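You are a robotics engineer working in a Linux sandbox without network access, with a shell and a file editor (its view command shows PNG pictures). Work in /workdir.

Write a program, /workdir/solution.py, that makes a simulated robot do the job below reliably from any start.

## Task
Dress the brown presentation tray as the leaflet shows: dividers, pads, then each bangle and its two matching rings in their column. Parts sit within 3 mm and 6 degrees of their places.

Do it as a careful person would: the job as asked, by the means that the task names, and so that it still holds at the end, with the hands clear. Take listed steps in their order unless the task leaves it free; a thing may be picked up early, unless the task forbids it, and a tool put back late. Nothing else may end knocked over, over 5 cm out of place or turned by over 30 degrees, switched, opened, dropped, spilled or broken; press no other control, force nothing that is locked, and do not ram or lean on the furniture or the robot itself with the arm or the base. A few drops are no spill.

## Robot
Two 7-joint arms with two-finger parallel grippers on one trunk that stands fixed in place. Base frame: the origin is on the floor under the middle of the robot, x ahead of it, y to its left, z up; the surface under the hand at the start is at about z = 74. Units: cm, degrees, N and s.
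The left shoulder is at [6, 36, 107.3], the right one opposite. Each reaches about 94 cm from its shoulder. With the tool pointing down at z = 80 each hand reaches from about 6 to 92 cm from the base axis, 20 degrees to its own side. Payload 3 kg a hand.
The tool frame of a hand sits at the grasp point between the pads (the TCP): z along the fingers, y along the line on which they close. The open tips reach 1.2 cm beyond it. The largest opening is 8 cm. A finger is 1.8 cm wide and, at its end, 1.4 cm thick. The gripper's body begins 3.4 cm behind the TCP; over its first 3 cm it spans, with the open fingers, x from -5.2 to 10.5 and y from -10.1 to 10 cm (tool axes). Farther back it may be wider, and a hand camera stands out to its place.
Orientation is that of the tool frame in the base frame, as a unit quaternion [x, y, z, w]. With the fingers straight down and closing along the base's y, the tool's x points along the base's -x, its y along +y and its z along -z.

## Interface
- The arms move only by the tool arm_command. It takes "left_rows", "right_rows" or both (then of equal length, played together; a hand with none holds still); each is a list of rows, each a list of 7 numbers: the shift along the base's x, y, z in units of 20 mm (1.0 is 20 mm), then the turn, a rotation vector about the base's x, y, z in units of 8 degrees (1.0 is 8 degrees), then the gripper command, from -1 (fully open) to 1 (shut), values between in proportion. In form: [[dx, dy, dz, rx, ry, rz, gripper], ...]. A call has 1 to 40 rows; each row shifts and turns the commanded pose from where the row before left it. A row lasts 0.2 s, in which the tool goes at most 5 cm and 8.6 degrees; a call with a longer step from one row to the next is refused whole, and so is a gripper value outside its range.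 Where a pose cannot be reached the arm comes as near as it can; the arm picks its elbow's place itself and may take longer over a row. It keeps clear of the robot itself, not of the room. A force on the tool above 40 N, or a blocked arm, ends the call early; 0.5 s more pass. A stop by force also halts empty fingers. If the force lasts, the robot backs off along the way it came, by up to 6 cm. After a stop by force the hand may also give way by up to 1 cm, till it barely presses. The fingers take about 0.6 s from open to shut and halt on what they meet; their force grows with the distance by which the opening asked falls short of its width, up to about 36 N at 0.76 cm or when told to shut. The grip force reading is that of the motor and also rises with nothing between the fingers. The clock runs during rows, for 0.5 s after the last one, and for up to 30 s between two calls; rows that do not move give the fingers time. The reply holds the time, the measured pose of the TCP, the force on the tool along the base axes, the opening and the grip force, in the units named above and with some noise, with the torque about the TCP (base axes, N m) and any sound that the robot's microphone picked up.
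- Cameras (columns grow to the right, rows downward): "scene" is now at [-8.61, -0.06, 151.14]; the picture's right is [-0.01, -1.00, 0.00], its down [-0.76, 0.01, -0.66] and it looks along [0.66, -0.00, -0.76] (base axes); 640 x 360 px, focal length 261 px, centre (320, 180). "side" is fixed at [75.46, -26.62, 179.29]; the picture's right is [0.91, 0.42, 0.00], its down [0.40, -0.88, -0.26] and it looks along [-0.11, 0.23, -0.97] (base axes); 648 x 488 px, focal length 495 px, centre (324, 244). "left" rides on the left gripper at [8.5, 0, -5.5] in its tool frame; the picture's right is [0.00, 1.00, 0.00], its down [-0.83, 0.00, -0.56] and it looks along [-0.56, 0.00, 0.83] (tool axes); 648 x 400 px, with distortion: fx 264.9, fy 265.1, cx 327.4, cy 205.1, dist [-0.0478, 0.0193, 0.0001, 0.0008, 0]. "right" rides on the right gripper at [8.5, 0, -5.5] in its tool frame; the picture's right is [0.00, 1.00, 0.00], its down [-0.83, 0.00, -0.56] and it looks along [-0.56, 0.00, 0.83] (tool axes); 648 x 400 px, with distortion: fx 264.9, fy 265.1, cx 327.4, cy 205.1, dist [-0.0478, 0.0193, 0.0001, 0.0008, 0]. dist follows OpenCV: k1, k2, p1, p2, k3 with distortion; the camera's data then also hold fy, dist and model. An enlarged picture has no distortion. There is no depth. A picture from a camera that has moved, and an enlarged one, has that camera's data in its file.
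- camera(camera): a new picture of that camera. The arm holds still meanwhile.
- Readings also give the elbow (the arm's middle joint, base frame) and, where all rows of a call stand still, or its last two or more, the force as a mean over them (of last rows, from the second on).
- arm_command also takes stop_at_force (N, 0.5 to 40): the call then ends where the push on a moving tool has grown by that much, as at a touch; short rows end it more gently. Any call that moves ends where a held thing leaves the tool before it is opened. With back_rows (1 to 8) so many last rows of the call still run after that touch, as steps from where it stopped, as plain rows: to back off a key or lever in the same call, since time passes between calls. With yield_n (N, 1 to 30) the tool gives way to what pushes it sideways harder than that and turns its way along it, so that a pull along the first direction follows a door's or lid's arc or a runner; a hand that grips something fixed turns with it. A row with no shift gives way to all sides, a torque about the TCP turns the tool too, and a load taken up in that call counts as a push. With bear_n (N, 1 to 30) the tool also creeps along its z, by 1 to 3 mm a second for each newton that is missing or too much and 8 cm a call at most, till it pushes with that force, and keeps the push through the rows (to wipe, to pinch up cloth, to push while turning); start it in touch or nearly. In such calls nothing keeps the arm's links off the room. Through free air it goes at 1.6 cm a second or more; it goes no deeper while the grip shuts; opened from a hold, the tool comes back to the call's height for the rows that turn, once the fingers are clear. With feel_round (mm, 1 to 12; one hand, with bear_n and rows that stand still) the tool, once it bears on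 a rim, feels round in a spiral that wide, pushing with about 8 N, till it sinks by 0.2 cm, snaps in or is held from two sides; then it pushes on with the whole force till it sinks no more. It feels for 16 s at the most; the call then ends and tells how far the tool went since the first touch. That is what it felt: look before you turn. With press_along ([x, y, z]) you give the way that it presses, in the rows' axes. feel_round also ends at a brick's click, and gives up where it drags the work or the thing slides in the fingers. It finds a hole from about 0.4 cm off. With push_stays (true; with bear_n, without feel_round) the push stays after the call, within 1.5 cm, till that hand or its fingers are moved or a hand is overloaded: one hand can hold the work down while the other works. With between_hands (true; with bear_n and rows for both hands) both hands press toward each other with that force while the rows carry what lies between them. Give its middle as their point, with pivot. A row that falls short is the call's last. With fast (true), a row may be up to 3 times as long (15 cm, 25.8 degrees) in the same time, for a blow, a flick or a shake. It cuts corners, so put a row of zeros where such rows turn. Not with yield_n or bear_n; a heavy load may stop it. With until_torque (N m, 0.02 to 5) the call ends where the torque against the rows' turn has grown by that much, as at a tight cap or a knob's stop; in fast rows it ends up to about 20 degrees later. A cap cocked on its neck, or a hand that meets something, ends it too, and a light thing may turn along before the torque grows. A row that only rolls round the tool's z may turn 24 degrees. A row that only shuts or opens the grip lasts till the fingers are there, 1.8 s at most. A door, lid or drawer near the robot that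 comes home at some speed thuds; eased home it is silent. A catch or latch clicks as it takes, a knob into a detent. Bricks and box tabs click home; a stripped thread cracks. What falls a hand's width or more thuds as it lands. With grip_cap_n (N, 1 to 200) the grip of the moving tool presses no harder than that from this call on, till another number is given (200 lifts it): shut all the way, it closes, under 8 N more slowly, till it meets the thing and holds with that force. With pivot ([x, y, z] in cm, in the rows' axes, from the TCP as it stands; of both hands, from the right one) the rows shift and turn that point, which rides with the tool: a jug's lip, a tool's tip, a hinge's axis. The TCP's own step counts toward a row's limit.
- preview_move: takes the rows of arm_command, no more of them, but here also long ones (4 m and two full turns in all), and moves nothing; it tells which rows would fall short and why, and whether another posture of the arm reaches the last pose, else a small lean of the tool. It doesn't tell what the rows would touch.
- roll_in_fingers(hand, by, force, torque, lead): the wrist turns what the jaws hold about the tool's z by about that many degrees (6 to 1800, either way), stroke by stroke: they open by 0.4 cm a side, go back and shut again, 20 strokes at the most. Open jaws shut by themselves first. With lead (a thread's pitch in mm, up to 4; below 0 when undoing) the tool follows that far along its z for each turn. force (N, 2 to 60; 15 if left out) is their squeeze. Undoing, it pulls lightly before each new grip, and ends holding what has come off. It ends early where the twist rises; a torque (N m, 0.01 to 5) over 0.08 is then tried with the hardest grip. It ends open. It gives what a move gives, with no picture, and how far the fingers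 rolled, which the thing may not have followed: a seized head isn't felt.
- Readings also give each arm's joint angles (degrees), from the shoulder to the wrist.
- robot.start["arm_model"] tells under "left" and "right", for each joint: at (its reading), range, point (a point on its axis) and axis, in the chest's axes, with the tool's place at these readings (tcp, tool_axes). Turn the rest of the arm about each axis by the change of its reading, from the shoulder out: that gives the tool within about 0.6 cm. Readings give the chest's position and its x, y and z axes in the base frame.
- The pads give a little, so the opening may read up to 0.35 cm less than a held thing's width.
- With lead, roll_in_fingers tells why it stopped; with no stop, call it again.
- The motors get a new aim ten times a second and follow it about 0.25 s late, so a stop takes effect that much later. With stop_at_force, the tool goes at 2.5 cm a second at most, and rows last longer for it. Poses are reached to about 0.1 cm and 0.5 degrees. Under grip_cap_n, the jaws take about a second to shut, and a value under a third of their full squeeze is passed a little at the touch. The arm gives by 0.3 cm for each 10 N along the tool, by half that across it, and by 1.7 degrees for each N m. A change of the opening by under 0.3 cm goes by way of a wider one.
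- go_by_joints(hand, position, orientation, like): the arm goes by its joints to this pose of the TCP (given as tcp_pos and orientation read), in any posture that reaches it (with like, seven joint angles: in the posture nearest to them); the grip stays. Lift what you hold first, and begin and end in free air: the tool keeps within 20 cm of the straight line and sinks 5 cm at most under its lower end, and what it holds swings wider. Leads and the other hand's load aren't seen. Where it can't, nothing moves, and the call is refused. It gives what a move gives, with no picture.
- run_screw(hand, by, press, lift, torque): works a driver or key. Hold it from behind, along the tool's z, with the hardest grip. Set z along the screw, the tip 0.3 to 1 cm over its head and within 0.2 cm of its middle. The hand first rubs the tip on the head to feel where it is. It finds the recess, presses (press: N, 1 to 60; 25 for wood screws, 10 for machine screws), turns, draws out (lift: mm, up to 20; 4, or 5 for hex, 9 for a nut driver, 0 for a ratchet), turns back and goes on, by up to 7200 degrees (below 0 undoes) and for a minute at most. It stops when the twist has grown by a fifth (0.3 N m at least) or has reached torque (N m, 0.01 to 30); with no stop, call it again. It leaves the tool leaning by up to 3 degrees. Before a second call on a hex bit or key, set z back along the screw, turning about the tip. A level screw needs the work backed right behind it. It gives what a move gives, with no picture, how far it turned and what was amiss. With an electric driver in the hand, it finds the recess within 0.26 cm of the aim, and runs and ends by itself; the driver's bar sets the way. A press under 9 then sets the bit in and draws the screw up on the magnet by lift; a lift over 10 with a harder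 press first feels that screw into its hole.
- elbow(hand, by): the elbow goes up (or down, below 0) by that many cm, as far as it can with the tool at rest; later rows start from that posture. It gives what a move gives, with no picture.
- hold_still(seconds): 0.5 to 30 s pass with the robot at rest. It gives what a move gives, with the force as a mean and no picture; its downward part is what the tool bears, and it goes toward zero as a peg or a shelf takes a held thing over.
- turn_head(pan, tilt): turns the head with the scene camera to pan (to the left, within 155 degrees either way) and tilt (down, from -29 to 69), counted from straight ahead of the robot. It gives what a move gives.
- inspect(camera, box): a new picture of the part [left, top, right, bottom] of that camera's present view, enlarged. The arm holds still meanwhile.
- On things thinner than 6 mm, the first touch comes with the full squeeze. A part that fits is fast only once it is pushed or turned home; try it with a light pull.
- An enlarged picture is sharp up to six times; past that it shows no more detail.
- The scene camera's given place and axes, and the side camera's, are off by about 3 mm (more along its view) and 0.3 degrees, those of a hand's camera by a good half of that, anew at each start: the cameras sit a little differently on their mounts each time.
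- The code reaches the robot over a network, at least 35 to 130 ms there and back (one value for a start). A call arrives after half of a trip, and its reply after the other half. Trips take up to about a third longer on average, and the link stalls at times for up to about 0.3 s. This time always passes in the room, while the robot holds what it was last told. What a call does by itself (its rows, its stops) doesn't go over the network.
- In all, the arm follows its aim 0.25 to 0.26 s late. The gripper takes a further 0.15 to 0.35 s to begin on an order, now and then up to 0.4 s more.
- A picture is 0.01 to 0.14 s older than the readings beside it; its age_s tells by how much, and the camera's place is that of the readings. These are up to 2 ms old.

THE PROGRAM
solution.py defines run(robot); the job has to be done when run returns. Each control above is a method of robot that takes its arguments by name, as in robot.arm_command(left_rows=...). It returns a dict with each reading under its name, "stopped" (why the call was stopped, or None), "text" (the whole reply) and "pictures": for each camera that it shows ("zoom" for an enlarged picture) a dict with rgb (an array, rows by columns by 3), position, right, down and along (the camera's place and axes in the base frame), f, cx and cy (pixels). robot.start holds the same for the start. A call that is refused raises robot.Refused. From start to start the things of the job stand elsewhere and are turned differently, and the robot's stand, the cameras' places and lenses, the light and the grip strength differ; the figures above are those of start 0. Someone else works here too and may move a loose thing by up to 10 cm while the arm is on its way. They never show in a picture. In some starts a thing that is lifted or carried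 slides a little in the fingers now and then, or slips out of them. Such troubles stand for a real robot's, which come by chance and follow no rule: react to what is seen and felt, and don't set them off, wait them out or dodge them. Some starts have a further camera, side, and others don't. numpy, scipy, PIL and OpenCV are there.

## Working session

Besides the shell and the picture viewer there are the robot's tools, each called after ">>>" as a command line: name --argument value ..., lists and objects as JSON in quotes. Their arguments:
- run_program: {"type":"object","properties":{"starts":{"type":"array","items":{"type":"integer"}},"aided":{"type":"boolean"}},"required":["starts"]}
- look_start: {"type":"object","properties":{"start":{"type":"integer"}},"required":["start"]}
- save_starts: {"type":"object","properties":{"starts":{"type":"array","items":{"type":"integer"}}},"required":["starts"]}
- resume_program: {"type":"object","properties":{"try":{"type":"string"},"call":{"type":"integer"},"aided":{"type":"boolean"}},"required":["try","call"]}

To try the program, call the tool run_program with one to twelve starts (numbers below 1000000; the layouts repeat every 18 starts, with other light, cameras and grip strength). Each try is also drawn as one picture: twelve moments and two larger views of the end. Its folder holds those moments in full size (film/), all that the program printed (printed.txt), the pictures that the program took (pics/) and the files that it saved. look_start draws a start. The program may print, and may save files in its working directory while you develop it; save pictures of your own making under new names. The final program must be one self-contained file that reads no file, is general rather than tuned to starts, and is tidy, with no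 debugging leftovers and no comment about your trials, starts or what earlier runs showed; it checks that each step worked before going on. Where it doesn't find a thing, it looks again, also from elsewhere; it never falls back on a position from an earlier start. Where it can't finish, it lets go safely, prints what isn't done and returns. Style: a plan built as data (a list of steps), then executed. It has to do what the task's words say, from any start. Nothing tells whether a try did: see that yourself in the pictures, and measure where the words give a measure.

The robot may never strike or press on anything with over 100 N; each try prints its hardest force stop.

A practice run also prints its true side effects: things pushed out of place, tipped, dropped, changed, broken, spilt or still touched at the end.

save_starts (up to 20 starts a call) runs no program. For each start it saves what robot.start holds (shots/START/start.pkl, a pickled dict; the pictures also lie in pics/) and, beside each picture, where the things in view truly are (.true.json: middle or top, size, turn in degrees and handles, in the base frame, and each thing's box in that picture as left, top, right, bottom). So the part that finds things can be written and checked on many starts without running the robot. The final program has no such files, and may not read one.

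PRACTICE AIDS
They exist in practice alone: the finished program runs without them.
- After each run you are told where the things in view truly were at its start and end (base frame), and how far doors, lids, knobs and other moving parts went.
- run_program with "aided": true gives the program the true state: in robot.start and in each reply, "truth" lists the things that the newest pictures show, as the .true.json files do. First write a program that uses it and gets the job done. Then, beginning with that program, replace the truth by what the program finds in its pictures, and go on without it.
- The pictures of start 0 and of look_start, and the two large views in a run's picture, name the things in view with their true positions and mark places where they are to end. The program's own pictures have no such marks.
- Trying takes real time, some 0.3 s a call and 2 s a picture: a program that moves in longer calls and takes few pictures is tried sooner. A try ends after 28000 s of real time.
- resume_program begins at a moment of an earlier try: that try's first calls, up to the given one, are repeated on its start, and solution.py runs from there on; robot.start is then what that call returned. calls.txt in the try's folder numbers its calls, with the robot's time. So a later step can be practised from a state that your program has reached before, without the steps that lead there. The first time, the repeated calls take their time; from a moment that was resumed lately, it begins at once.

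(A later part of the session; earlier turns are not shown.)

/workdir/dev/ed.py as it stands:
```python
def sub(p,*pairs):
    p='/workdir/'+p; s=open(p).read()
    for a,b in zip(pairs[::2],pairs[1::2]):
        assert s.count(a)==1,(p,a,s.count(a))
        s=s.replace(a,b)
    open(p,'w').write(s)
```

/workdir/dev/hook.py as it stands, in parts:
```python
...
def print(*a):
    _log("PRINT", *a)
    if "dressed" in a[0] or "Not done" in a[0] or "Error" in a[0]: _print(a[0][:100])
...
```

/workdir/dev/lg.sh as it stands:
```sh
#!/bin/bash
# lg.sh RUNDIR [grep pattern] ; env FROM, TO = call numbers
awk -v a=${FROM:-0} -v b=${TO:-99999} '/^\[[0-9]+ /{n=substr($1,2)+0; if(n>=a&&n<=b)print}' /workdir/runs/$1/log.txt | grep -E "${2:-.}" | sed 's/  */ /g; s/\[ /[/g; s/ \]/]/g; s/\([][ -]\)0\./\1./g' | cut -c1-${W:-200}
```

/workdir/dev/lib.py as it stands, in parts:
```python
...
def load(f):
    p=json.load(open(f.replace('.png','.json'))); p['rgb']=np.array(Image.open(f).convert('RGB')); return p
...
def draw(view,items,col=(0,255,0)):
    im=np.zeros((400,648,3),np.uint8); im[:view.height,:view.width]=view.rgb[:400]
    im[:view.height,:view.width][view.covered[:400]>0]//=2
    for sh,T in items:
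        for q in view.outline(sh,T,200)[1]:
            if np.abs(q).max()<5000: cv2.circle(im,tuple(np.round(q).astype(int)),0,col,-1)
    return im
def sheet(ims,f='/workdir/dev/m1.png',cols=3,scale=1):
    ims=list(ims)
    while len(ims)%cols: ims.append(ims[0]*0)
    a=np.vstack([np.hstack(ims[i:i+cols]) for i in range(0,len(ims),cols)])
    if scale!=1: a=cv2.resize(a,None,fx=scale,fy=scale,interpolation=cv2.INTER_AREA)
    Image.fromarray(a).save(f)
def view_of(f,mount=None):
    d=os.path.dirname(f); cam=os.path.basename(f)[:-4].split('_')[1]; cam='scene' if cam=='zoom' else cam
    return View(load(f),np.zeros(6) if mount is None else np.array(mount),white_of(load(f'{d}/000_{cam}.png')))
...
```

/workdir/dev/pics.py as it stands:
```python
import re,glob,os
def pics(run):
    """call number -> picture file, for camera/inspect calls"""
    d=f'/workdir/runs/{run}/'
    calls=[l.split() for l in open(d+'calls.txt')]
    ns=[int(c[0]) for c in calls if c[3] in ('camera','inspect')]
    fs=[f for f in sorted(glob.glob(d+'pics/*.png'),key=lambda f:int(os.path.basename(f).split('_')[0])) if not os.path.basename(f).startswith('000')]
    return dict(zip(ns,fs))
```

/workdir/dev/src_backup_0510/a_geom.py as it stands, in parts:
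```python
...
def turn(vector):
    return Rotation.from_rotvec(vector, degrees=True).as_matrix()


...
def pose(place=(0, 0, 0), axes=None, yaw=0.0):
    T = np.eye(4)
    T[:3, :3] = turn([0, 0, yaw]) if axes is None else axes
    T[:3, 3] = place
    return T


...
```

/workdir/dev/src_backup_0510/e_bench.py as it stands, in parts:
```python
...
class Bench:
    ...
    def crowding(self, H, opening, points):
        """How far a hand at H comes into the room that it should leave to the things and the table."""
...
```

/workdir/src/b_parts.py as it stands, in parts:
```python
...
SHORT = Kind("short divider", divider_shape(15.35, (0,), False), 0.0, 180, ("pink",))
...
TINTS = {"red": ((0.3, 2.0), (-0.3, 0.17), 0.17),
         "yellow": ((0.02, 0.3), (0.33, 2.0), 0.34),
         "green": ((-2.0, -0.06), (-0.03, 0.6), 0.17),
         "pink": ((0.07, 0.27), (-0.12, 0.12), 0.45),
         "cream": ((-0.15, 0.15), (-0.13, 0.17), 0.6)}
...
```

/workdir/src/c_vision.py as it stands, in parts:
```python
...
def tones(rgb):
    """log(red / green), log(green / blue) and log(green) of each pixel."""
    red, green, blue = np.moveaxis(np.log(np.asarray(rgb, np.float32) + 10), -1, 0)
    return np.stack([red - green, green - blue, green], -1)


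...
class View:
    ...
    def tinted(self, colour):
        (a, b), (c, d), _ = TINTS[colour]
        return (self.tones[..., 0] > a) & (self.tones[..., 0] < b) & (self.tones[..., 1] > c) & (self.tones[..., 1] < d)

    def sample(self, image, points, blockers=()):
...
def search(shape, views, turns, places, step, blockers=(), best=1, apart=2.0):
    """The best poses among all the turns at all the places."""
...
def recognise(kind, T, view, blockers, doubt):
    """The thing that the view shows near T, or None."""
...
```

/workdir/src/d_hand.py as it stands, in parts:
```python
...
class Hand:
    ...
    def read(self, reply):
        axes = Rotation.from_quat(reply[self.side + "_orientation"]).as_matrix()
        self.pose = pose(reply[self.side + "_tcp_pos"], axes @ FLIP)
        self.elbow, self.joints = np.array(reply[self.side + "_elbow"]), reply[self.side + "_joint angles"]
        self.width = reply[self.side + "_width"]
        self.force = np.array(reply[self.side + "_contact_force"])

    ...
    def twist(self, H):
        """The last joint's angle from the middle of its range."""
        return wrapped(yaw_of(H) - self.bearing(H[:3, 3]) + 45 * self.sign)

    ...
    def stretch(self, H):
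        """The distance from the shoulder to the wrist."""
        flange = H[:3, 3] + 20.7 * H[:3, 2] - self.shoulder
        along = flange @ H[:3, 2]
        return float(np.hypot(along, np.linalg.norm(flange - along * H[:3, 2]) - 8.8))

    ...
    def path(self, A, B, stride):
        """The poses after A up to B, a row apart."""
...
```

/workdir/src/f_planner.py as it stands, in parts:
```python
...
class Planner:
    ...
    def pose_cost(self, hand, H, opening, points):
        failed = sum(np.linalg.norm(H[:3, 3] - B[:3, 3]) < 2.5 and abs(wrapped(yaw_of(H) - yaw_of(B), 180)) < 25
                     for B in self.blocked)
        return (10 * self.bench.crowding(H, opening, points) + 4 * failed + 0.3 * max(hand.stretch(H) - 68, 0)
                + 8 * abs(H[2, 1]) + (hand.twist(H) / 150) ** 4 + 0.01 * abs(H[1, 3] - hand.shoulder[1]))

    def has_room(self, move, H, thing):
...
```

>>> run_program --starts '[168,170,172,173]' --aided true

```text
start 168: the program ran to its end; ended at 384 s after 168 calls; force stops 0; side effects: none; picture: runs/026_start168/film.png
truly, at the start (base frame, cm): long divider middle [71.9, -22.5, 76.5], turned -90.0 degrees; short divider middle [65.5, -22.5, 76.5], turned -90.0 degrees; short divider middle [68.7, -22.5, 76.5], turned -90.0 degrees; bangle pad middle [46.7, 42.9, 76.6], turned -70.0 degrees; red resin bangle middle [69.9, 27.9, 75.8], turned 2.0 degrees; ring pad middle [70.9, 45.4, 77.0], turned 104.0 degrees; yellow resin ring middle [55.5, -18.5, 76.4], turned -90.0 degrees; yellow resin ring middle [50.5, -13.5, 76.4], turned -90.0 degrees; bangle pad middle [48.2, 5.9, 76.6], turned -19.0 degrees; green resin bangle middle [80.4, 31.7, 74.8], turned -112.0 degrees; ring pad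 middle [60.0, 33.1, 77.0], turned -90.0 degrees; red resin ring middle [50.5, -23.5, 76.4], turned -90.0 degrees; red resin ring middle [55.5, -13.5, 76.4], turned -90.0 degrees; bangle pad middle [57.6, 45.2, 76.6], turned 96.0 degrees; yellow resin bangle middle [49.7, 32.7, 75.8], turned -157.0 degrees; ring pad middle [41.4, 21.4, 76.0], turned -106.0 degrees
truly, at the end (base frame, cm): long divider middle [62.6, 5.1, 76.7], turned -90.0 degrees; short divider middle [62.5, 8.8, 76.7], turned -180.0 degrees; short divider middle [68.7, -22.5, 76.5], turned -90.0 degrees; bangle pad middle [46.7, 42.9, 76.6], turned -70.0 degrees; red resin bangle middle [69.9, 27.9, 75.8], turned 2.0 degrees; ring pad middle [70.9, 45.4, 77.0], turned 104.0 degrees; yellow resin ring middle [55.5, -18.5, 76.4], turned -90.0 degrees; yellow resin ring middle [50.5, -13.5, 76.4], turned -90.0 degrees; bangle pad middle [48.2, 5.9, 76.6], turned -19.0 degrees; green resin bangle middle [80.4, 31.7, 74.8], turned -112.0 degrees; ring pad middle [60.0, 33.1, 77.0], turned -90.0 degrees; red resin ring middle [50.5, -23.5, 76.4], turned -90.0 degrees; red resin ring middle [55.5, -13.5, 76.4], turned -90.0 degrees; bangle pad middle [57.6, 45.2, 76.6], turned 96.0 degrees; yellow resin bangle middle [49.7, 32.7, 75.8], turned -156.0 degrees; ring pad middle [41.4, 21.4, 76.0], turned -106.0 degrees

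start 170: the program ran to its end; ended at 393 s after 170 calls; force stops 0; side effects: none; picture: runs/026_start170/film.png
truly, at the start (base frame, cm): long divider middle [76.9, -22.5, 76.5], turned -90.0 degrees; short divider middle [70.5, -22.5, 76.5], turned -90.0 degrees; short divider middle [73.7, -22.5, 76.5], turned -90.0 degrees; bangle pad middle [56.0, 33.1, 76.6], turned -90.0 degrees; red resin bangle middle [74.3, 24.5, 75.8], turned -90.0 degrees; ring pad middle [46.3, 43.0, 76.0], turned -117.0 degrees; yellow resin ring middle [60.5, -18.5, 76.4], turned -90.0 degrees; yellow resin ring middle [55.5, -13.5, 76.4], turned -90.0 degrees; bangle pad middle [48.7, 14.6, 76.2], turned 166.0 degrees; green resin bangle middle [75.3, 46.5, 75.8], turned 85.0 degrees; ring pad middle [66.2, 22.4, 77.0], turned 0.0 degrees; red resin ring middle [55.5, -23.5, 76.4], turned -90.0 degrees; red resin ring middle [60.5, -13.5, 76.4], turned -90.0 degrees; bangle pad middle [65.0, 42.5, 76.6], turned -90.0 degrees; yellow resin bangle middle [75.2, 34.9, 75.8], turned -32.0 degrees; ring pad middle [47.5, 24.1, 76.0], turned 3.0 degrees
truly, at the end (base frame, cm): long divider middle [67.7, 4.8, 76.7], turned -90.0 degrees; short divider middle [67.7, 8.6, 76.7], turned -180.0 degrees; short divider middle [73.8, -22.5, 76.5], turned -90.0 degrees; bangle pad middle [56.0, 33.1, 76.6], turned -90.0 degrees; red resin bangle middle [74.3, 24.5, 75.8], turned -90.0 degrees; ring pad middle [46.3, 43.0, 76.0], turned -117.0 degrees; yellow resin ring middle [60.6, -18.5, 76.4], turned -90.0 degrees; yellow resin ring middle [55.6, -13.5, 76.4], turned -90.0 degrees; bangle pad middle [48.7, 14.6, 76.2], turned 166.0 degrees; green resin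 bangle middle [75.3, 46.5, 75.8], turned 85.0 degrees; ring pad middle [66.2, 22.4, 77.0], turned 0.0 degrees; red resin ring middle [55.6, -23.5, 76.4], turned -90.0 degrees; red resin ring middle [60.6, -13.5, 76.4], turned -90.0 degrees; bangle pad middle [65.0, 42.5, 76.6], turned -90.0 degrees; yellow resin bangle middle [75.2, 34.9, 75.8], turned -32.0 degrees; ring pad middle [47.5, 24.1, 76.0], turned 3.0 degrees

start 172: the program ran to its end; ended at 441 s after 170 calls; force stops 0; side effects: none; picture: runs/026_start172/film.png
truly, at the start (base frame, cm): long divider middle [71.9, -22.5, 76.5], turned -90.0 degrees; short divider middle [65.5, -22.5, 76.5], turned -90.0 degrees; short divider middle [68.7, -22.5, 76.5], turned -90.0 degrees; bangle pad middle [43.9, 33.1, 76.2], turned -110.0 degrees; red resin bangle middle [68.4, 33.0, 75.8], turned 27.0 degrees; ring pad middle [54.0, 46.1, 77.0], turned 76.0 degrees; yellow resin ring middle [55.5, -18.5, 76.4], turned -90.0 degrees; yellow resin ring middle [50.5, -13.5, 76.4], turned -90.0 degrees; bangle pad middle [41.7, 7.7, 76.1], turned 130.0 degrees; green resin bangle middle [74.2, 45.2, 75.6], turned 30.0 degrees; ring pad middle [41.7, 18.2, 76.0], turned 100.0 degrees; red resin ring middle [50.5, -23.5, 76.4], turned -90.0 degrees; red resin ring middle [55.5, -13.5, 76.4], turned -90.0 degrees; bangle pad middle [64.5, 43.6, 76.6], turned 0.0 degrees; yellow resin bangle middle [79.5, 32.5, 74.8], turned 154.0 degrees; ring pad middle [54.8, 29.3, 77.0], turned -68.0 degrees
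truly, at the end (base frame, cm): long divider middle [62.9, 4.9, 76.7], turned -92.0 degrees; short divider middle [63.0, 8.7, 76.7], turned 178.0 degrees; short divider middle [68.9, -22.4, 76.5], turned -90.0 degrees; bangle pad middle [43.9, 33.1, 76.2], turned -110.0 degrees; red resin bangle middle [68.5, 33.0, 75.8], turned 27.0 degrees; ring pad middle [54.0, 46.1, 77.0], turned 76.0 degrees; yellow resin ring middle [55.7, -18.5, 76.4], turned -90.0 degrees; yellow resin ring middle [50.7, -13.5, 76.4], turned -90.0 degrees; bangle pad middle [41.7, 7.5, 76.1], turned 131.0 degrees; green resin bangle middle [74.2, 45.4, 75.6], turned 29.0 degrees; ring pad middle [41.7, 18.2, 76.0], turned 100.0 degrees; red resin ring middle [50.7, -23.5, 76.4], turned -90.0 degrees; red resin ring middle [55.7, -13.5, 76.4], turned -90.0 degrees; bangle pad middle [64.5, 43.6, 76.6], turned 0.0 degrees; yellow resin bangle middle [79.5, 32.5, 74.8], turned 154.0 degrees; ring pad middle [54.9, 29.3, 77.0], turned -68.0 degrees

start 173: the program ran to its end; ended at 405 s after 161 calls; force stops 0; side effects: none; picture: runs/026_start173/film.png
truly, at the start (base frame, cm): long divider middle [76.9, -32.5, 76.5], turned -90.0 degrees; short divider middle [70.5, -32.5, 76.5], turned -90.0 degrees; short divider middle [73.7, -32.5, 76.5], turned -90.0 degrees; bangle pad middle [56.0, 23.1, 76.6], turned -90.0 degrees; red resin bangle middle [83.2, 37.0, 74.8], turned 97.0 degrees; ring pad middle [48.6, 34.3, 76.6], turned -151.0 degrees; yellow resin ring middle [60.5, -28.5, 76.4], turned -90.0 degrees; yellow resin ring middle [55.5, -23.5, 76.4], turned -90.0 degrees; bangle pad middle [65.0, 13.7, 76.6], turned -90.0 degrees; green resin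 bangle middle [74.3, 32.5, 75.8], turned -90.0 degrees; ring pad middle [84.3, 25.4, 76.5], turned 120.0 degrees; red resin ring middle [55.5, -33.5, 76.4], turned -90.0 degrees; red resin ring middle [60.5, -23.5, 76.4], turned -90.0 degrees; bangle pad middle [46.2, 21.8, 75.6], turned 47.0 degrees; yellow resin bangle middle [74.3, 23.5, 75.8], turned -90.0 degrees; ring pad middle [45.8, 1.7, 76.0], turned 36.0 degrees
truly, at the end (base frame, cm): long divider middle [67.8, -4.7, 76.7], turned -89.0 degrees; short divider middle [46.9, -36.8, 74.7], turned 120.0 degrees; short divider middle [67.7, -0.9, 76.7], turned -180.0 degrees; bangle pad middle [56.0, 23.1, 76.6], turned -90.0 degrees; red resin bangle middle [83.2, 37.0, 74.8], turned 97.0 degrees; ring pad middle [48.5, 34.3, 76.6], turned -152.0 degrees; yellow resin ring middle [60.6, -28.5, 76.4], turned -90.0 degrees; yellow resin ring middle [55.6, -23.5, 76.4], turned -90.0 degrees; bangle pad middle [65.0, 13.7, 76.6], turned -90.0 degrees; green resin bangle middle [74.3, 32.5, 75.8], turned -90.0 degrees; ring pad middle [84.3, 25.5, 76.5], turned 120.0 degrees; red resin ring middle [55.6, -33.5, 76.4], turned -90.0 degrees; red resin ring middle [60.6, -23.5, 76.4], turned -90.0 degrees; bangle pad middle [46.2, 21.8, 75.6], turned 47.0 degrees; yellow resin bangle middle [74.3, 23.5, 75.8], turned -90.0 degrees; ring pad middle [45.8, 1.7, 76.0], turned 36.0 degrees
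```

```bash
cd /workdir; for s in 168 170 172 173; do echo "== $s"; W=200 dev/lg.sh 026_start$s 'TROUBLE|FORCED|handed|STOP|aside|preview|AGAIN|UNTANGLE' | head -30; done
```

```text
== 168
[54 110s] FORCED FLAT [39.16 -3.44 74.01] -2.070822106166986
[57 114s] TROUBLE forced drop 
[64 148s] UNTANGLE right [-98.5, 11.8, 132.5, 153.1, -14.9, 36.0, 10.7] [17.2, -20.2, -1.2, 136.7, -.3, 63.5, 16.2] [48.01 -23.99 109.36]
[90 217s] handed [49.84 -.19 100.49] yaw 41.6 tilt 64.5 [.9, .63] est-true [-.1 -.33 .03] TILT 65 z 101.0
[121 269s] FORCED FLAT [41.26 -29.63 74.01] -31.062864489787813
[124 273s] TROUBLE forced drop 
[152 352s] handed [50.09 -.15 100.55] yaw 138.5 tilt 64.7 [.83, .63] est-true [.24 -.1 -.01] TILT 63 z 101.1
== 170
[54 109s] FORCED FLAT [41.26 -19.09 73.96] 128.44539594591458
[57 114s] TROUBLE the right arm fell short 
[58 114s] preview right hand would fall short: row 1, 2 (row 1: the arm would meet the robot's body; short by 2.7 cm and 50.0 degrees; another posture of the arm reaches the last pose)
[60 116s] TROUBLE the right arm fell short 
[61 116s] preview right hand would fall short: row 1, 2 (row 1: the arm would meet the robot's body; short by 2.8 cm and 50.0 degrees; another posture of the arm reaches the last pose)
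[63 120s] UNTANGLE right [-81.0, 36.6, 68.2, 162.8, -76.0, 2.0, -74.5] [16.4, -20.4, -.4, 136.9, -.2, 63.2, 16.2] [47.95 -24.05 109.37]
[92 222s] handed [50.27 -6.05 100.32] yaw -124.9 tilt 26.0 [.81, .63] est-true [.02 -.13 -.06] TILT 26 z 101.5
[122 273s] FORCED FLAT [41.87 -9.49 73.96] 57.29399474233449
[125 278s] TROUBLE forced drop 
[154 361s] handed [49.98 -.18 100.48] yaw 42.2 tilt 63.3 [.87, .71] est-true [-.07 -.1 .14] TILT 64 z 100.9
== 172
[54 108s] FORCED FLAT [56.66 -32.36 75.01] -24.184285239855825
[57 112s] TROUBLE forced drop 
[85 201s] handed [49.9 .11 100.56] yaw 137.4 tilt 63.9 [.86, .61] est-true [.15 -.06 .01] TILT 64 z 101.1
[117 274s] FORCED FLAT [38.31 -26.81 74.01] -40.834893572560986
[120 280s] TROUBLE forced drop 
[121 280s] preview right hand would fall short: row 1 (row 1: joint 5, 6 at its end (1 is at the shoulder); short by .6 cm and 14.0 degrees; another posture of the arm reaches the last pose)
[123 285s] UNTANGLE right [80.2, -33.6, -64.4, 160.6, 126.0, -17.4, -76.3] [17.6, -20.2, -1.5, 136.8, -.7, 63.3, 16.6] [48.05 -24.01 109.27]
[152 376s] handed [50.06 -.03 100.4] yaw 137.6 tilt 62.8 [.8, .6] est-true [.1 -. .07] TILT 64 z 100.9
== 173
[55 108s] FORCED FLAT [39.92 -5.31 74.] 132.35699390733396
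[58 112s] TROUBLE forced drop 
[86 210s] handed [49.95 .03 100.42] yaw 42.1 tilt 65.5 [.87, .7] est-true [.01 -.02 .03] TILT 66 z 100.9
[117 263s] FORCED FLAT [46.21 -34.65 74.] -57.34613383926617
[120 267s] TROUBLE forced drop 
[134 324s] TROUBLE it isn't where it was 
[135 355s] TROUBLE the left arm fell short 
[136 356s] TROUBLE the left arm fell short 
[138 360s] UNTANGLE left [44.8, 69.4, 28.6, 47.9, -29.9, 60.0, -82.1] [7.1, -20.6, 8.1, 137.0, 3.4, 63.2, 13.0] [48.01 24.05 109.28]
```

```bash
cd /workdir && W=220 FROM=117 TO=146 dev/lg.sh 026_start173; python - <<'E'
import pickle,numpy as np
np.set_printoptions(precision=0,suppress=True,linewidth=150)
for j in pickle.load(open(f'runs/026_start173/joints.pkl','rb')):
    if 120<=j[0]<=140: print(j[0],j[1],np.array(j[2]),np.array(j[4]),np.array(j[3]),np.array(j[5]))
E
```

```text
[117 263s] FORCED FLAT [46.21 -34.65 74.] -57.34613383926617
[120 267s] TROUBLE forced drop 
[120 267s] PRINT left short divider: forced drop
[120 267s] STEP left short divider cpu 97
[129 296s] tray False [67.71 -4.88 75.45] yaw -.2 tilt .0 [.74, .74] .12
[129 296s] tri 3 [48.09 -36.16 74.45] yaw 124.1 tilt 86.3 -> [48.07 -36.17 74.57] yaw -55.9 tilt 88.7 q .67 est-true [.09 . -.1] TILT 90 z 74.7
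[129 296s] sight [48.07 -36.17 74.57] yaw 124.1 tilt 88.7 q .75 est-true [.09 . -.1] TILT 90 z 74.7
[131 318s] choose left cost 4.1/2.0 pick [43.71 -31.14 75.42] yaw -59.7 tilt 4.0 put [46.78 11.64 101.96] yaw -55.0 tilt 65.0 FLAT
[134 324s] TROUBLE it isn't where it was 
[134 324s] PRINT left short divider: it isn't where it was
[134 324s] STEP left short divider cpu 169
[135 355s] TROUBLE the left arm fell short 
[135 355s] PRINT left short divider: the left arm fell short
[135 355s] STEP left short divider cpu 169
[136 356s] TROUBLE the left arm fell short 
[136 356s] PRINT left short divider: the left arm fell short
[136 356s] STEP left short divider cpu 170
[138 360s] UNTANGLE left [44.8, 69.4, 28.6, 47.9, -29.9, 60.0, -82.1] [7.1, -20.6, 8.1, 137.0, 3.4, 63.2, 13.0] [48.01 24.05 109.28]
[140 362s] choose right cost 1.4/0.0 pick [73.4 -34.52 77.08] yaw 90.8 tilt 3.7 put [65.72 -1.12 77.54] yaw -.2 tilt .0 
[143 366s] sight [73.9 -32.55 75.23] yaw 89.9 tilt .6 q .81 est-true [.09 -.06 -.02]
[145 370s] near True [73.86 -32.55 75.26] yaw 89.8 tilt .2 [.84, .93] est-true [.06 -.05 .01]
120 arm_command [-16. -17.   8. 134.   3.  63. -10.] [ 51.  42. 109.] [  4. -11.   2. 164.  82.  13. -15.] [ 44. -36.  90.]
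122 arm_command [-16. -17.   8. 134.   3.  63. -10.] [ 51.  42. 109.] [-15. -13.  14. 156.   6.  37.  -5.] [ 45. -37.  93.]
125 arm_command [-16. -17.   8. 134.   3.  63. -10.] [ 51.  42. 109.] [-16.   3.  15. 156.  -2.  21.   1.] [ 46. -36.  85.]
128 arm_command [-16. -17.   8. 134.   3.  63. -10.] [ 51.  42. 109.] [ -6.   6.   9. 152.  -2.  22.  94.] [ 48. -34.  85.]
130 arm_command [-16. -17.   8. 134.   3.  63. -10.] [ 51.  42. 109.] [ -2. -17.  -6. 134.  -2.  64.  -6.] [ 51. -42. 109.]
133 arm_command [ 45.  70.  29.  48. -30.  60. -82.] [ 49. -34.  84.] [ -2. -17.  -6. 134.  -2.  63.  -6.] [ 51. -42. 109.]
135 arm_command [ 45.  69.  29.  48. -30.  60. -82.] [ 49. -34.  85.] [ -2. -17.  -6. 134.  -2.  63.  -6.] [ 51. -42. 109.]
136 arm_command [ 45.  69.  29.  48. -30.  60. -82.] [ 49. -34.  85.] [ -2. -17.  -6. 134.  -2.  63.  -6.] [ 51. -42. 109.]
137 arm_command [ 45.  69.  29.  48. -30.  60. -82.] [ 49. -34.  85.] [ -2. -17.  -6. 134.  -2.  63.  -6.] [ 51. -42. 109.]
138 go_by_joints [  7. -21.   8. 137.   3.  63.  13.] [ 48.  24. 109.] [ -2. -17.  -6. 134.  -2.  63.  -6.] [ 51. -42. 109.]
139 arm_command [ -2. -17.  -5. 134.  -2.  64.  -6.] [ 51.  42. 109.] [ -2. -17.  -6. 134.  -2.  63.  -6.] [ 51. -42. 109.]
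```

```bash
cd /workdir/dev && python - <<'E'
from lib import *
P=pics('026_start173'); print({k:os.path.basename(v) for k,v in P.items() if 118<k<140})
sheet([draw(view_of(P[k]),[]) for k in (123,126,129,134)],cols=2)
E
sed -n 131,137p ../runs/026_start173/calls.txt
```

```text
{123: '148_right.png', 126: '152_right.png', 129: '155_right.png', 134: '161_left.png'}
131 318.4 s preview_move
132 318.5 s preview_move
133 324.1 s arm_command
134 324.2 s camera
135 355.0 s arm_command
136 356.1 s arm_command
137 357.0 s arm_command
```

View /workdir/dev/m1.png

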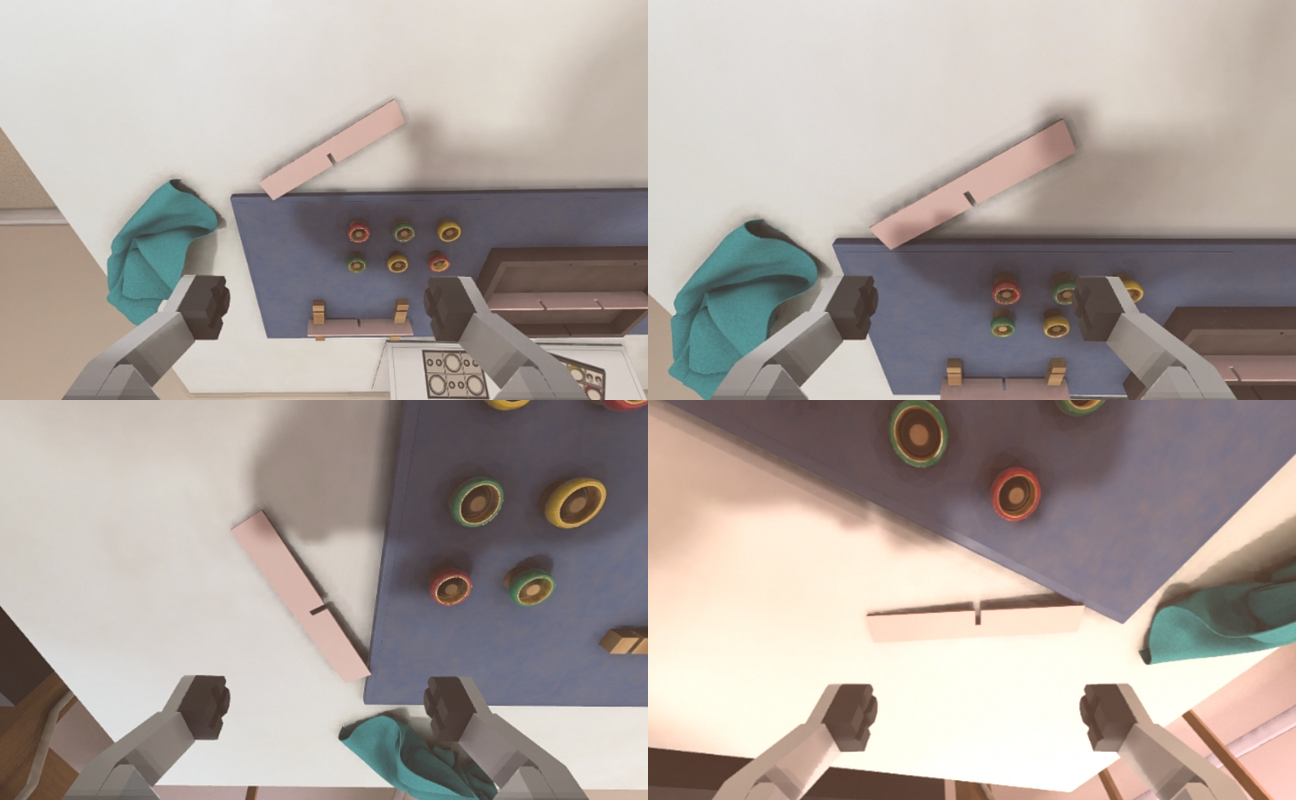

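```bash
cd /workdir/dev && python - <<'E'
from lib import *
P=pics('026_start173'); v=view_of(P[134])
print(v.white, v.rgb[228,290], v.tones[228,290], v.rgb[225,400],v.tones[225,400], v.rgb[300,330], v.tones[300,330])
import re
E
grep -n "calib" ../runs/026_start173/log.txt; python - <<'E'
import sys; sys.path.insert(0,'/workdir/dev')
from lib import *
# share of clipped pixels on hand pictures
import collections
for d in sorted(glob.glob('/workdir/runs/02[3-6]_*')):
    out=[]
    for cam in ('left','right'):
        fs=sorted(glob.glob(d+f'/pics/*_{cam}.png'))[::6]
        c=[ (np.array(Image.open(f).convert('RGB'))[::4,::4].max(2)>=253).mean() for f in fs]
        out.append(f"{cam[0]} {np.median(c):.2f}/{max(c):.2f}")
    print(os.path.basename(d)[-3:],*out,end=' | ')
E
```

```text
[0.14 0.1  0.  ] [255 231 209] [-0.04 -0.    5.48] [255 233 211] [-0.05 -0.01  5.49] [255 255 245] [-0.14 -0.05  5.58]
3:[16 20s] calib [67.51 -5.06 75.55] yaw -0.0 tilt 0.1 q 0.84 [-0.06 -0.14  0.1  -0.01 -0.21  0.12]
6:[31 42s] calib [67.57 -5.02 75.46] yaw -0.2 tilt 0.0 q 0.87 [ 0.04 -0.01 -0.32 -0.05 -0.11 -0.14]
140 l 0.00/0.00 r 0.00/0.04 | 141 l 0.00/0.00 r 0.00/0.00 | 142 l 0.00/0.05 r 0.00/0.00 | 143 l 0.00/0.08 r 0.00/0.00 | 144 l 0.00/0.00 r 0.00/0.00 | 145 l 0.00/0.00 r 0.01/0.08 | 146 l 0.00/0.00 r 0.00/0.00 | 147 l 0.00/0.06 r 0.00/0.00 | 148 l 0.00/0.01 r 0.00/0.00 | 149 l 0.00/0.00 r 0.00/0.00 | 150 l 0.00/0.04 r 0.00/0.00 | 151 l 0.00/0.00 r 0.00/0.09 | 160 l 0.00/0.00 r 0.00/0.01 | 161 l 0.03/0.03 r 0.00/0.00 | 162 l 0.00/0.00 r 0.00/0.00 | 163 l 0.00/0.00 r 0.00/0.00 | 164 l 0.06/0.06 r 0.00/0.00 | 165 l 0.00/0.00 r 0.00/0.01 | 166 l 0.07/0.14 r 0.00/0.02 | 167 l 0.01/0.02 r 0.00/0.02 | 168 l 0.05/0.10 r 0.00/0.00 | 169 l 0.00/0.00 r 0.00/0.00 | 170 l 0.00/0.00 r 0.00/0.00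 | 171 l 0.00/0.00 r 0.00/0.00 | 172 l 0.00/0.01 r 0.00/0.00 | 173 l 0.07/0.17 r 0.00/0.00 | 168 l 0.00/0.00 r 0.00/0.00 | 170 l 0.00/0.16 r 0.00/0.00 | 172 l 0.00/0.00 r 0.00/0.00 | 173 l 0.02/0.03 r 0.00/0.00 | 
```

```bash
cd /workdir && cat > dev/e1.py <<'E'
import sys; sys.path.insert(0,'dev')
from ed import sub
sub('src/c_vision.py','''        (a, b), (c, d), _ = TINTS[colour]
        return (self.tones[..., 0] > a) & (self.tones[..., 0] < b) & (self.tones[..., 1] > c) & (self.tones[..., 1] < d)
''','''        """The pixels that have this colour, or may have it, for they are overexposed."""
        (a, b), (c, d), _ = TINTS[colour]
        full_red, full_green = self.rgb[..., 0] > 251, self.rgb[..., 1] > 251
        glare = {"pink": full_red & ~full_green, "cream": full_red}.get(colour, False)
        return glare | (self.tones[..., 0] > a) & (self.tones[..., 0] < b) & (self.tones[..., 1] > c) & (self.tones[..., 1] < d)
''')
sub('src/f_planner.py','''        return (10 * self.bench.crowding(H, opening, points) + 4 * failed + 0.3 * max(hand.stretch(H) - 68, 0)
                + 8 * abs(H[2, 1]) + (hand.twist(H) / 150) ** 4 + 0.01 * abs(H[1, 3] - hand.shoulder[1]))
''','''        aside = abs(H[1, 3] - hand.shoulder[1])
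        return (10 * self.bench.crowding(H, opening, points) + 4 * failed + 0.3 * max(hand.stretch(H) - 68, 0)
                + 8 * abs(H[2, 1]) + (hand.twist(H) / 150) ** 4 + 0.01 * aside + 0.25 * max(aside - 58, 0))
''')
E
python dev/e1.py; cd dev; python - <<'E'
from lib import *
P=pics('026_start173'); v=view_of(P[134],[-0.06,-0.14,0.1,-0.01,-0.21,0.12])
T=pose([48.07,-36.17,74.57],turn([0,0,124.1])@turn([90,0,0]))
for r in (90,-90):
  for y in (124.1,-55.9):
    t=recognise(SHORT,pose([48.07,-36.17,74.57],turn([0,0,y])@turn([r,0,0])),v,[],(0.5,0.5,0.5,5,5,3)); print(t and (t.quality,t.colour))
E
cd ..; dev/build.sh dev 'DEV["troubles"]=12'
```

```text
None
(0.6085018871746852, 'pink')
(0.6041693369841195, 'pink')
None
2064 solution.py
```

```bash
cd /workdir && for d in runs/023_*; do grep -E "in_place \w+ bangle (True|False)|review \w+ bangle (True|False)" $d/log.txt | sed 's/  */ /g; s/\[ /[/g; s/ \]/]/g; s/\([][ -]\)0\./\1./g' | awk -v r=${d: -3} '{print r, $0}' ; done | python3 -c "
import sys,re,numpy as np
np.set_printoptions(precision=2,suppress=True)
D={}
for l in sys.stdin:
    m=re.match(r'(\d+) \[.*?\] (\w+) (\w+) bangle (\w+)',l); v=re.findall(r'\[([-.\d e]+)\]',l.split('bangle')[1])
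    v=[np.array([float(x) if x not in ('.','-.') else 0 for x in s.split()]) for s in v]
    if 'TRUE' not in l: continue
    D.setdefault((m[1],m[3]),[]).append((m[2][:2],m[4][0],v[-2][:2],v[-1][:2]))
for k,v in D.items(): print(*k,*[f'{a}{b} {c} true {d} |{np.linalg.norm(d):.2f}|' for a,b,c,d in v])
"
```

```text
140 red inT [-0.12  0.03] true [-0.21  0.09] |0.23| reT [-0.03  0.02] true [-0.21  0.09] |0.23|
140 yellow inT [-0.07 -0.02] true [-0.15  0.02] |0.15| reT [-0.05 -0.02] true [-0.15  0.02] |0.15|
140 green inT [0.   0.05] true [ 0.01 -0.02] |0.02| reT [ 0.13 -0.09] true [0.01 0.08] |0.08|
141 red inT [-0.09  0.05] true [-0.12  0.09] |0.15| reF [-0.42 -0.03] true [-0.22  0.04] |0.22| reT [-0.11  0.05] true [-0.22  0.04] |0.22|
141 yellow inT [0.08 0.03] true [0.15 0.12] |0.19| reT [0.09 0.02] true [0.05 0.07] |0.09|
141 green inT [-0.08  0.05] true [-0.08  0.08] |0.11| reT [-0.04  0.02] true [-0.08  0.03] |0.09|
142 red inT [-0.02 -0.02] true [0.05 0.05] |0.07| reT [-0.25 -0.08] true [0.05 0.05] |0.07|
142 yellow inT [ 0.   -0.04] true [ 0.05 -0.05] |0.07| reT [0.02 0.03] true [ 0.05 -0.05] |0.07|
142 green inT [-0.01 -0.02] true [-0.05  0.05] |0.07| reF [-0.19  0.28] true [ 0.05 -0.05] |0.07| reT [-0.05  0.09] true [ 0.05 -0.05] |0.07|
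143 red inT [-0.05 -0.04] true [-0.15 -0.05] |0.16| reT [-0.01  0.06] true [-0.15 -0.05] |0.16|
143 yellow inT [-0.01  0.02] true [-0.05  0.05] |0.07| reT [0.   0.04] true [-0.05  0.05] |0.07|
143 green inT [-0.06  0.05] true [-0.15  0.05] |0.16| reT [-0.02  0.04] true [-0.15  0.05] |0.16|
144 red inT [0.03 0.05] true [0.01 0.07] |0.07| reT [-0.19 -0.05] true [0.01 0.07] |0.07|
144 yellow inT [-0.04  0.04] true [-0.05  0.03] |0.06| reT [-0.02  0.06] true [-0.05  0.03] |0.06|
144 green inF [-0.15  0.14] true [-0.25  0.05] |0.25| inT [-0.05  0.07] true [-0.05 -0.05] |0.07| reF [-0.23  0.25] true [-0.11 -0.03] |0.11| reT [-0.01  0.05] true [-0.11 -0.03] |0.11|
145 red inT [-0.05  0.  ] true [-0.05  0.  ] |0.05| reT [-0.17  0.13] true [-0.28  0.15] |0.32| reT [-0.2  0.2] true [-0.28  0.15] |0.32|
145 yellow inT [ 0.01 -0.12] true [-0.05 -0.05] |0.07| reT [ 0.17 -0.05] true [ 0.24 -0.02] |0.24| reT [ 0.18 -0.01] true [ 0.24 -0.02] |0.24|
145 green inT [-0.03  0.03] true [-0.15  0.05] |0.16| reF [-0.21 -0.24] true [-0.19 -0.21] |0.28| reT [-0.2 -0.2] true [-0.19 -0.21] |0.28| reT [-0.16 -0.13] true [-0.19 -0.21] |0.28|
146 red inT [ 0.06 -0.02] true [0.05 0.05] |0.07| reT [-0.08 -0.17] true [0.15 0.05] |0.16|
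146 yellow inT [0.05 0.04] true [-0.05  0.05] |0.07| reT [0.01 0.04] true [0.05 0.05] |0.07|
146 green inT [-0.03  0.01] true [-0.15  0.05] |0.16| reF [-0.32  0.28] true [-0.05  0.05] |0.07| reT [-0.08  0.1 ] true [-0.05  0.05] |0.07|
147 red inT [-0.16  0.07] true [-0.28  0.07] |0.29| reT [-0.11  0.09] true [-0.18  0.17] |0.25|
147 yellow inT [0.03 0.03] true [-0.05  0.03] |0.06| reT [0.08 0.09] true [0.05 0.03] |0.06|
147 green inT [0.01 0.04] true [-0.02  0.16] |0.16| reT [0.08 0.06] true [0.08 0.16] |0.18|
148 red inT [ 0.07 -0.02] true [0.05 0.05] |0.07| reT [-0.2   0.01] true [0.05 0.1 ] |0.11|
148 yellow inT [ 0.05 -0.03] true [-0.05 -0.05] |0.07| reT [0.02 0.02] true [0.05 0.  ] |0.05|
148 green inT [-0.04 -0.01] true [-0.05 -0.05] |0.07| reF [-0.26  0.2 ] true [0.05 0.  ] |0.05| reT [-0.04 -0.04] true [0.05 0.  ] |0.05|
150 red inT [0.11 0.14] true [0.02 0.12] |0.12| reT [-0.17  0.01] true [0.12 0.12] |0.17|
150 yellow inT [0.06 0.02] true [-0.05 -0.02] |0.05| reT [0.03 0.03] true [ 0.05 -0.02] |0.05|
150 green inT [-0.04 -0.06] true [-0.02  0.01] |0.02| reF [-0.31  0.07] true [0.08 0.01] |0.08| reT [-0.04  0.02] true [0.08 0.01] |0.08|
151 red inT [-0.06 -0.01] true [-0.08  0.02] |0.08| reT [-0.01  0.04] true [-0.08  0.02] |0.08|
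151 yellow inT [0.01 0.03] true [-0.05  0.08] |0.09| reT [ 0.05 -0.01] true [-0.05  0.08] |0.09|
151 green inT [-0.03 -0.03] true [-0.22  0.01] |0.22| reF [ 0.33 -0.32] true [-0.12  0.01] |0.12| reT [-0.07  0.02] true [-0.12  0.01] |0.12|
```

```bash
cd /workdir/dev && cat > t43.py <<'E'
from lib import *
import re,sys
def nums(s): return np.array([float(x) for x in s.split()])
rows=[]
for d in sorted(sum([glob.glob(f'/workdir/runs/{r}_*') for r in sys.argv[1:]],[])):
    log=open(d+'/log.txt').read()
    for blk in re.split(r'\] STEP ',log):
        m=re.match(r'(\w+) bangle cpu',blk)
        if not m or 'FORCED' in blk or ' draw ' in blk: continue
        ip=re.search(r'in_place \w+ bangle (\w+) \[(.*?)\] q (\S+) TRUE \[(.*?)\]',blk)
        ch=re.findall(r'choose (\w+) .*? put \[(.*?)\] yaw (\S+) tilt (\S+)',blk); held=re.findall(r'held \[(.*?)\] w (\S+).*est-true \[(.*?)\]',blk); pr=re.findall(r'pressed \w+ off \[(.*?)\]',blk)
        if not(ip and ch and held): continue
        yaw=float(ch[-1][2]); R=turn([0,0,-yaw])[:2,:2]
        rows.append(np.r_[ch[-1][0]=='left',m[1]!='yellow',yaw,float(ch[-1][3]),nums(ip[2])[:2],nums(ip[4])[:2],R@nums(ip[2])[:2],R@nums(ip[4])[:2],R@nums(held[-1][2])[:2],nums(pr[-1])[2]])
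A=np.array(rows); print(len(A)); print('left far yaw tilt | est xy | true xy | est hand | true hand | held err hand | z')
for name,sel in (('all',A[:,0]>=0),('left',A[:,0]>0),('right',A[:,0]==0),('far',A[:,1]>0),('near',A[:,1]==0),('lean',A[:,3]>6),('upright',A[:,3]<=6)): print(name,sel.sum(),A[sel].mean(0),'\n      sd',A[sel].std(0))
print(np.sort(A[:,2]).round()); print('est-true',(A[:,4:6]-A[:,6:8]).mean(0),(A[:,4:6]-A[:,6:8]).std(0), np.polyfit(A[:,4],A[:,6],1),np.polyfit(A[:,5],A[:,7],1))
E
python t43.py 015 016 018 020 021 023
```

```text
75
left far yaw tilt | est xy | true xy | est hand | true hand | held err hand | z
all 75 [  0.96   0.67 -40.56   5.58  -0.02   0.01  -0.06   0.03  -0.02   0.    -0.06  -0.02   0.04   0.01   1.17] 
      sd [ 0.2   0.47 53.44  9.31  0.06  0.05  0.09  0.07  0.06  0.05  0.09  0.06  0.09  0.05  0.15]
left 72 [  1.     0.65 -43.53   5.81  -0.02   0.01  -0.06   0.03  -0.02   0.    -0.06  -0.02   0.04   0.01   1.17] 
      sd [ 0.    0.48 52.47  9.43  0.06  0.05  0.09  0.06  0.06  0.05  0.09  0.06  0.09  0.05  0.15]
right 3 [ 0.    1.   30.83  0.07 -0.02  0.01 -0.   -0.05 -0.01  0.02 -0.03 -0.04  0.03  0.03  1.12] 
      sd [0.   0.   0.99 0.05 0.02 0.04 0.04 0.04 0.02 0.04 0.03 0.05 0.08 0.02 0.1 ]
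far 50 [  0.94   1.   -33.47   5.31  -0.02   0.01  -0.07   0.03  -0.03   0.    -0.08  -0.02   0.05   0.01   1.16] 
      sd [ 0.24  0.   58.26  7.59  0.06  0.05  0.09  0.07  0.07  0.04  0.1   0.06  0.09  0.05  0.15]
near 25 [  1.     0.   -54.75   6.1   -0.     0.    -0.04   0.02   0.01   0.    -0.03  -0.01   0.01   0.02   1.2 ] 
      sd [ 0.    0.   38.43 12.02  0.05  0.05  0.07  0.06  0.05  0.05  0.06  0.07  0.08  0.05  0.16]
lean 26 [  1.     0.73 -25.7   16.    -0.04   0.01  -0.08   0.03  -0.03  -0.02  -0.07  -0.03   0.04   0.03   1.28] 
      sd [ 0.    0.44 71.75  9.14  0.05  0.06  0.09  0.06  0.07  0.04  0.1   0.06  0.09  0.06  0.12]
upright 49 [  0.94   0.63 -48.45   0.04  -0.     0.01  -0.04   0.03  -0.01   0.01  -0.06  -0.01   0.04   0.01   1.11] 
      sd [ 0.24  0.48 38.21  0.05  0.05  0.05  0.08  0.07  0.05  0.05  0.08  0.06  0.08  0.04  0.14]
[-135. -135. -135. -135. -135. -134. -120. -105.  -90.  -90.  -90.  -90.  -90.  -90.  -88.  -88.  -76.  -61.  -61.  -60.  -60.  -45.  -45.  -45.  -45.  -32.
  -32.  -31.  -31.  -31.  -31.  -31.  -31.  -31.  -30.  -30.  -30.  -30.  -30.  -30.  -30.  -30.  -30.  -30.  -30.  -30.  -30.  -30.  -30.  -30.  -30.  -30.
  -30.  -30.  -30.  -30.  -30.  -30.  -30.  -30.  -30.  -30.  -30.  -30.  -30.  -30.  -29.  -29.  -29.   30.   30.   32.  148.  150.  150.]
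est-true [ 0.04 -0.02] [0.06 0.05] [ 1.13 -0.04] [0.87 0.02]
```

```bash
cd /workdir && W=180 FROM=375 TO=440 dev/lg.sh 023_start145 'STEP|TROUBLE|held|pressed|feel|AGAIN|in_place|choose|aside|near' | head -50
```

```text
[379 743s] AGAIN moved True [78.6 5.34 75.37] yaw 1.2 tilt .0 [.74]
[381 751s] held [-.08 . -.05 -.22 -.3 -.] w 2.25 [.57, .54] est-true [.2 .08 -.02]
[383 754s] feel True off [-.04 -.19 2.76] f [. -.4 .8]
[384 772s] feel: ['irst touch: [-.01, .02, -.01]'] False
[384 772s] pressed False off [-.03 -.1 2.25] [.19 .41 -.75]
[387 774s] held [.03 .02 .01 -.05 .11 .] w 2.25 [.6, .61] est-true [.17 .07 .07]
[389 777s] feel True off [-.08 -.06 2.74] f [.3 -1. .8]
[390 794s] feel: ['first touch: [.05, .02, -.03]'] False
[390 794s] pressed False off [-.02 .06 2.24] [.43 .13 .21]
[394 803s] feel True off [-.06 .14 1.46] f [.1 .2 .3]
[394 803s] aside [54.62 4.4 75.22] yaw 152.2 tilt .2
[397 808s] TROUBLE it doesn't go into its place 
[397 808s] STEP right yellow ring cpu 150
[400 813s] AGAIN moved True [78.84 5.24 75.36] yaw 4.7 tilt .0 [.73]
[415 849s] choose left cost 15.8/1.6 pick [54.57 4.47 75.5] yaw -57.8 tilt 15.8 put [82.7 3.83 78.04] yaw -55.5 tilt 16.0 
[420 858s] near True [54.44 4.37 74.47] yaw 152.2 tilt .1 [.77, .76] est-true [.04 -.03 .07]
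[421 858s] choose left cost 17.7/4.1 pick [54.29 4.61 75.43] yaw -57.8 tilt 16.1 put [82.59 3.98 78.11] yaw -55.5 tilt 16.0 
[424 871s] near True [54.44 4.37 74.46] yaw 152.2 tilt .2 [.77, .78] est-true [.04 -.03 .06]
[426 876s] feel False off [.05 .04 .12] f [.2 .3 -.4]
[429 881s] held [-. . -. -.64 -.6 -.] w 2.22 [.62, .62] est-true [.06 -.06 .01]
[431 886s] feel True off [.06 -.02 1.44] f [.1 -.5 1.4]
[432 896s] feel: ['irst touch: [-.26, .49, -.93]'] True
[432 896s] pressed True off [-.21 .44 .02] [-.71 -.49 -2.39]
[438 902s] in_place right yellow ring True [.07 .15 -. -.02 -. -.] q .80 TRUE [.11 .12 .]
[438 902s] STEP left green ring cpu 175
[440 907s] choose right cost 1.5/0.0 pick [65.56 -18.54 76.52] yaw 75.0 tilt .0 put [75.45 -1.34 77.92] yaw 80.1 tilt .1 
```

```bash
cd /workdir && W=180 FROM=335 TO=381 dev/lg.sh 023_start145 'STEP|TROUBLE|held|pressed|feel|AGAIN|in_place|choose|aside|near|tray' | tail -28; cd dev; python - <<'E'
from lib import *
P=pics('023_start145'); ks=[k for k in P if 366<=k<=398]; print({k:os.path.basename(P[k]) for k in ks})
sheet([draw(view_of(P[k]),[]) for k in ks if 'scene' not in P[k]][-6:],cols=2)
E
```

```text
[338 637s] tray True [78.41 5.24 75.53] yaw -.2 tilt .1 [.55, .73] .82
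[338 637s] in_place right red ring True [-.01 .07 -. -. .01 .] q .67 TRUE [-.05 .15 .]
[338 637s] STEP left yellow ring cpu 118
[339 637s] choose left cost 5.4/1.6 pick [65.84 -13.58 76.57] yaw 165.0 tilt 1.0 put [82.15 7.1 78.19] yaw -75.2 tilt 16.0 
[344 648s] choose left cost 4.0/1.6 pick [65.68 -13.56 76.62] yaw -75.0 tilt 16.0 put [82.15 7.1 78.19] yaw -75.2 tilt 16.0 
[346 653s] near True [65.71 -13.62 76.35] yaw -.0 tilt .5 [.73, .73] est-true [.11 -.12 -.05]
[348 658s] feel False off [-.07 -.02 .16] f [. .2 -.8]
[351 663s] tray True [78.41 5.17 75.53] yaw -.3 tilt .1 [.73, .78] .47
[351 663s] held [.02 . .06 -.4 -.06 -.] w 2.22 [.65, .67] est-true [.09 -.13 .01]
[353 668s] feel True off [-. -.04 1.] f [.2 -.2 .]
[353 668s] pressed True off [-. -.04 .6] [.04 .07 .03]
[358 673s] tray True [78.41 5.18 75.54] yaw -.3 tilt .1 [.67, .78] .68
[358 673s] in_place left yellow ring True [.04 .04 -. -. -.02 -.] q .69 TRUE [-.05 .05 .]
[358 673s] STEP right yellow ring cpu 130
[359 673s] choose left cost 17.0/2.6 pick [70.38 -18.46 77.04] yaw -14.9 tilt 32.1 put [82.04 3.58 78.17] yaw -60.2 tilt 16.0 
[364 697s] choose right cost 17.9/2.4 pick [70.66 -18.54 76.61] yaw 105.0 tilt 24.2 put [82.05 3.3 78.31] yaw -150.3 tilt 23.9 
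[366 702s] near True [70.72 -18.58 76.42] yaw -.0 tilt .1 [.73, .8] est-true [.02 -.08 .02]
[368 707s] feel False off [-.04 .03 -.06] f [. -.5 .5]
[371 713s] tray True [78.46 5.34 75.35] yaw -.5 tilt .1 [.8, .73] .58
[371 713s] held [-.1 .01 -.06 -.37 .1 -.] w 2.25 [.57, .56] est-true [.17 .03 -.03]
[373 716s] feel True off [-.08 .05 2.85] f [-.3 1.3 -.1]
[374 733s] feel: ['irst touch: [-.06, .01, -.03]'] False
[374 733s] pressed False off [-.11 .09 2.36] [.7 .59 -.45]
[379 743s] head tray [78.6 5.34 75.37] yaw 1.2 tilt .0 [.74]
[379 743s] AGAIN moved True [78.6 5.34 75.37] yaw 1.2 tilt .0 [.74]
[381 751s] tray True [78.62 5.39 75.4] yaw 1.0 tilt .0 [.74, .78] .59
[381 751s] held [-.08 . -.05 -.22 -.3 -.] w 2.25 [.57, .54] est-true [.2 .08 -.02]
{366: '411_right.png', 371: '416_right.png', 378: '424_scene.png', 379: '425_zoom.png', 381: '427_right.png', 387: '433_right.png'}
```

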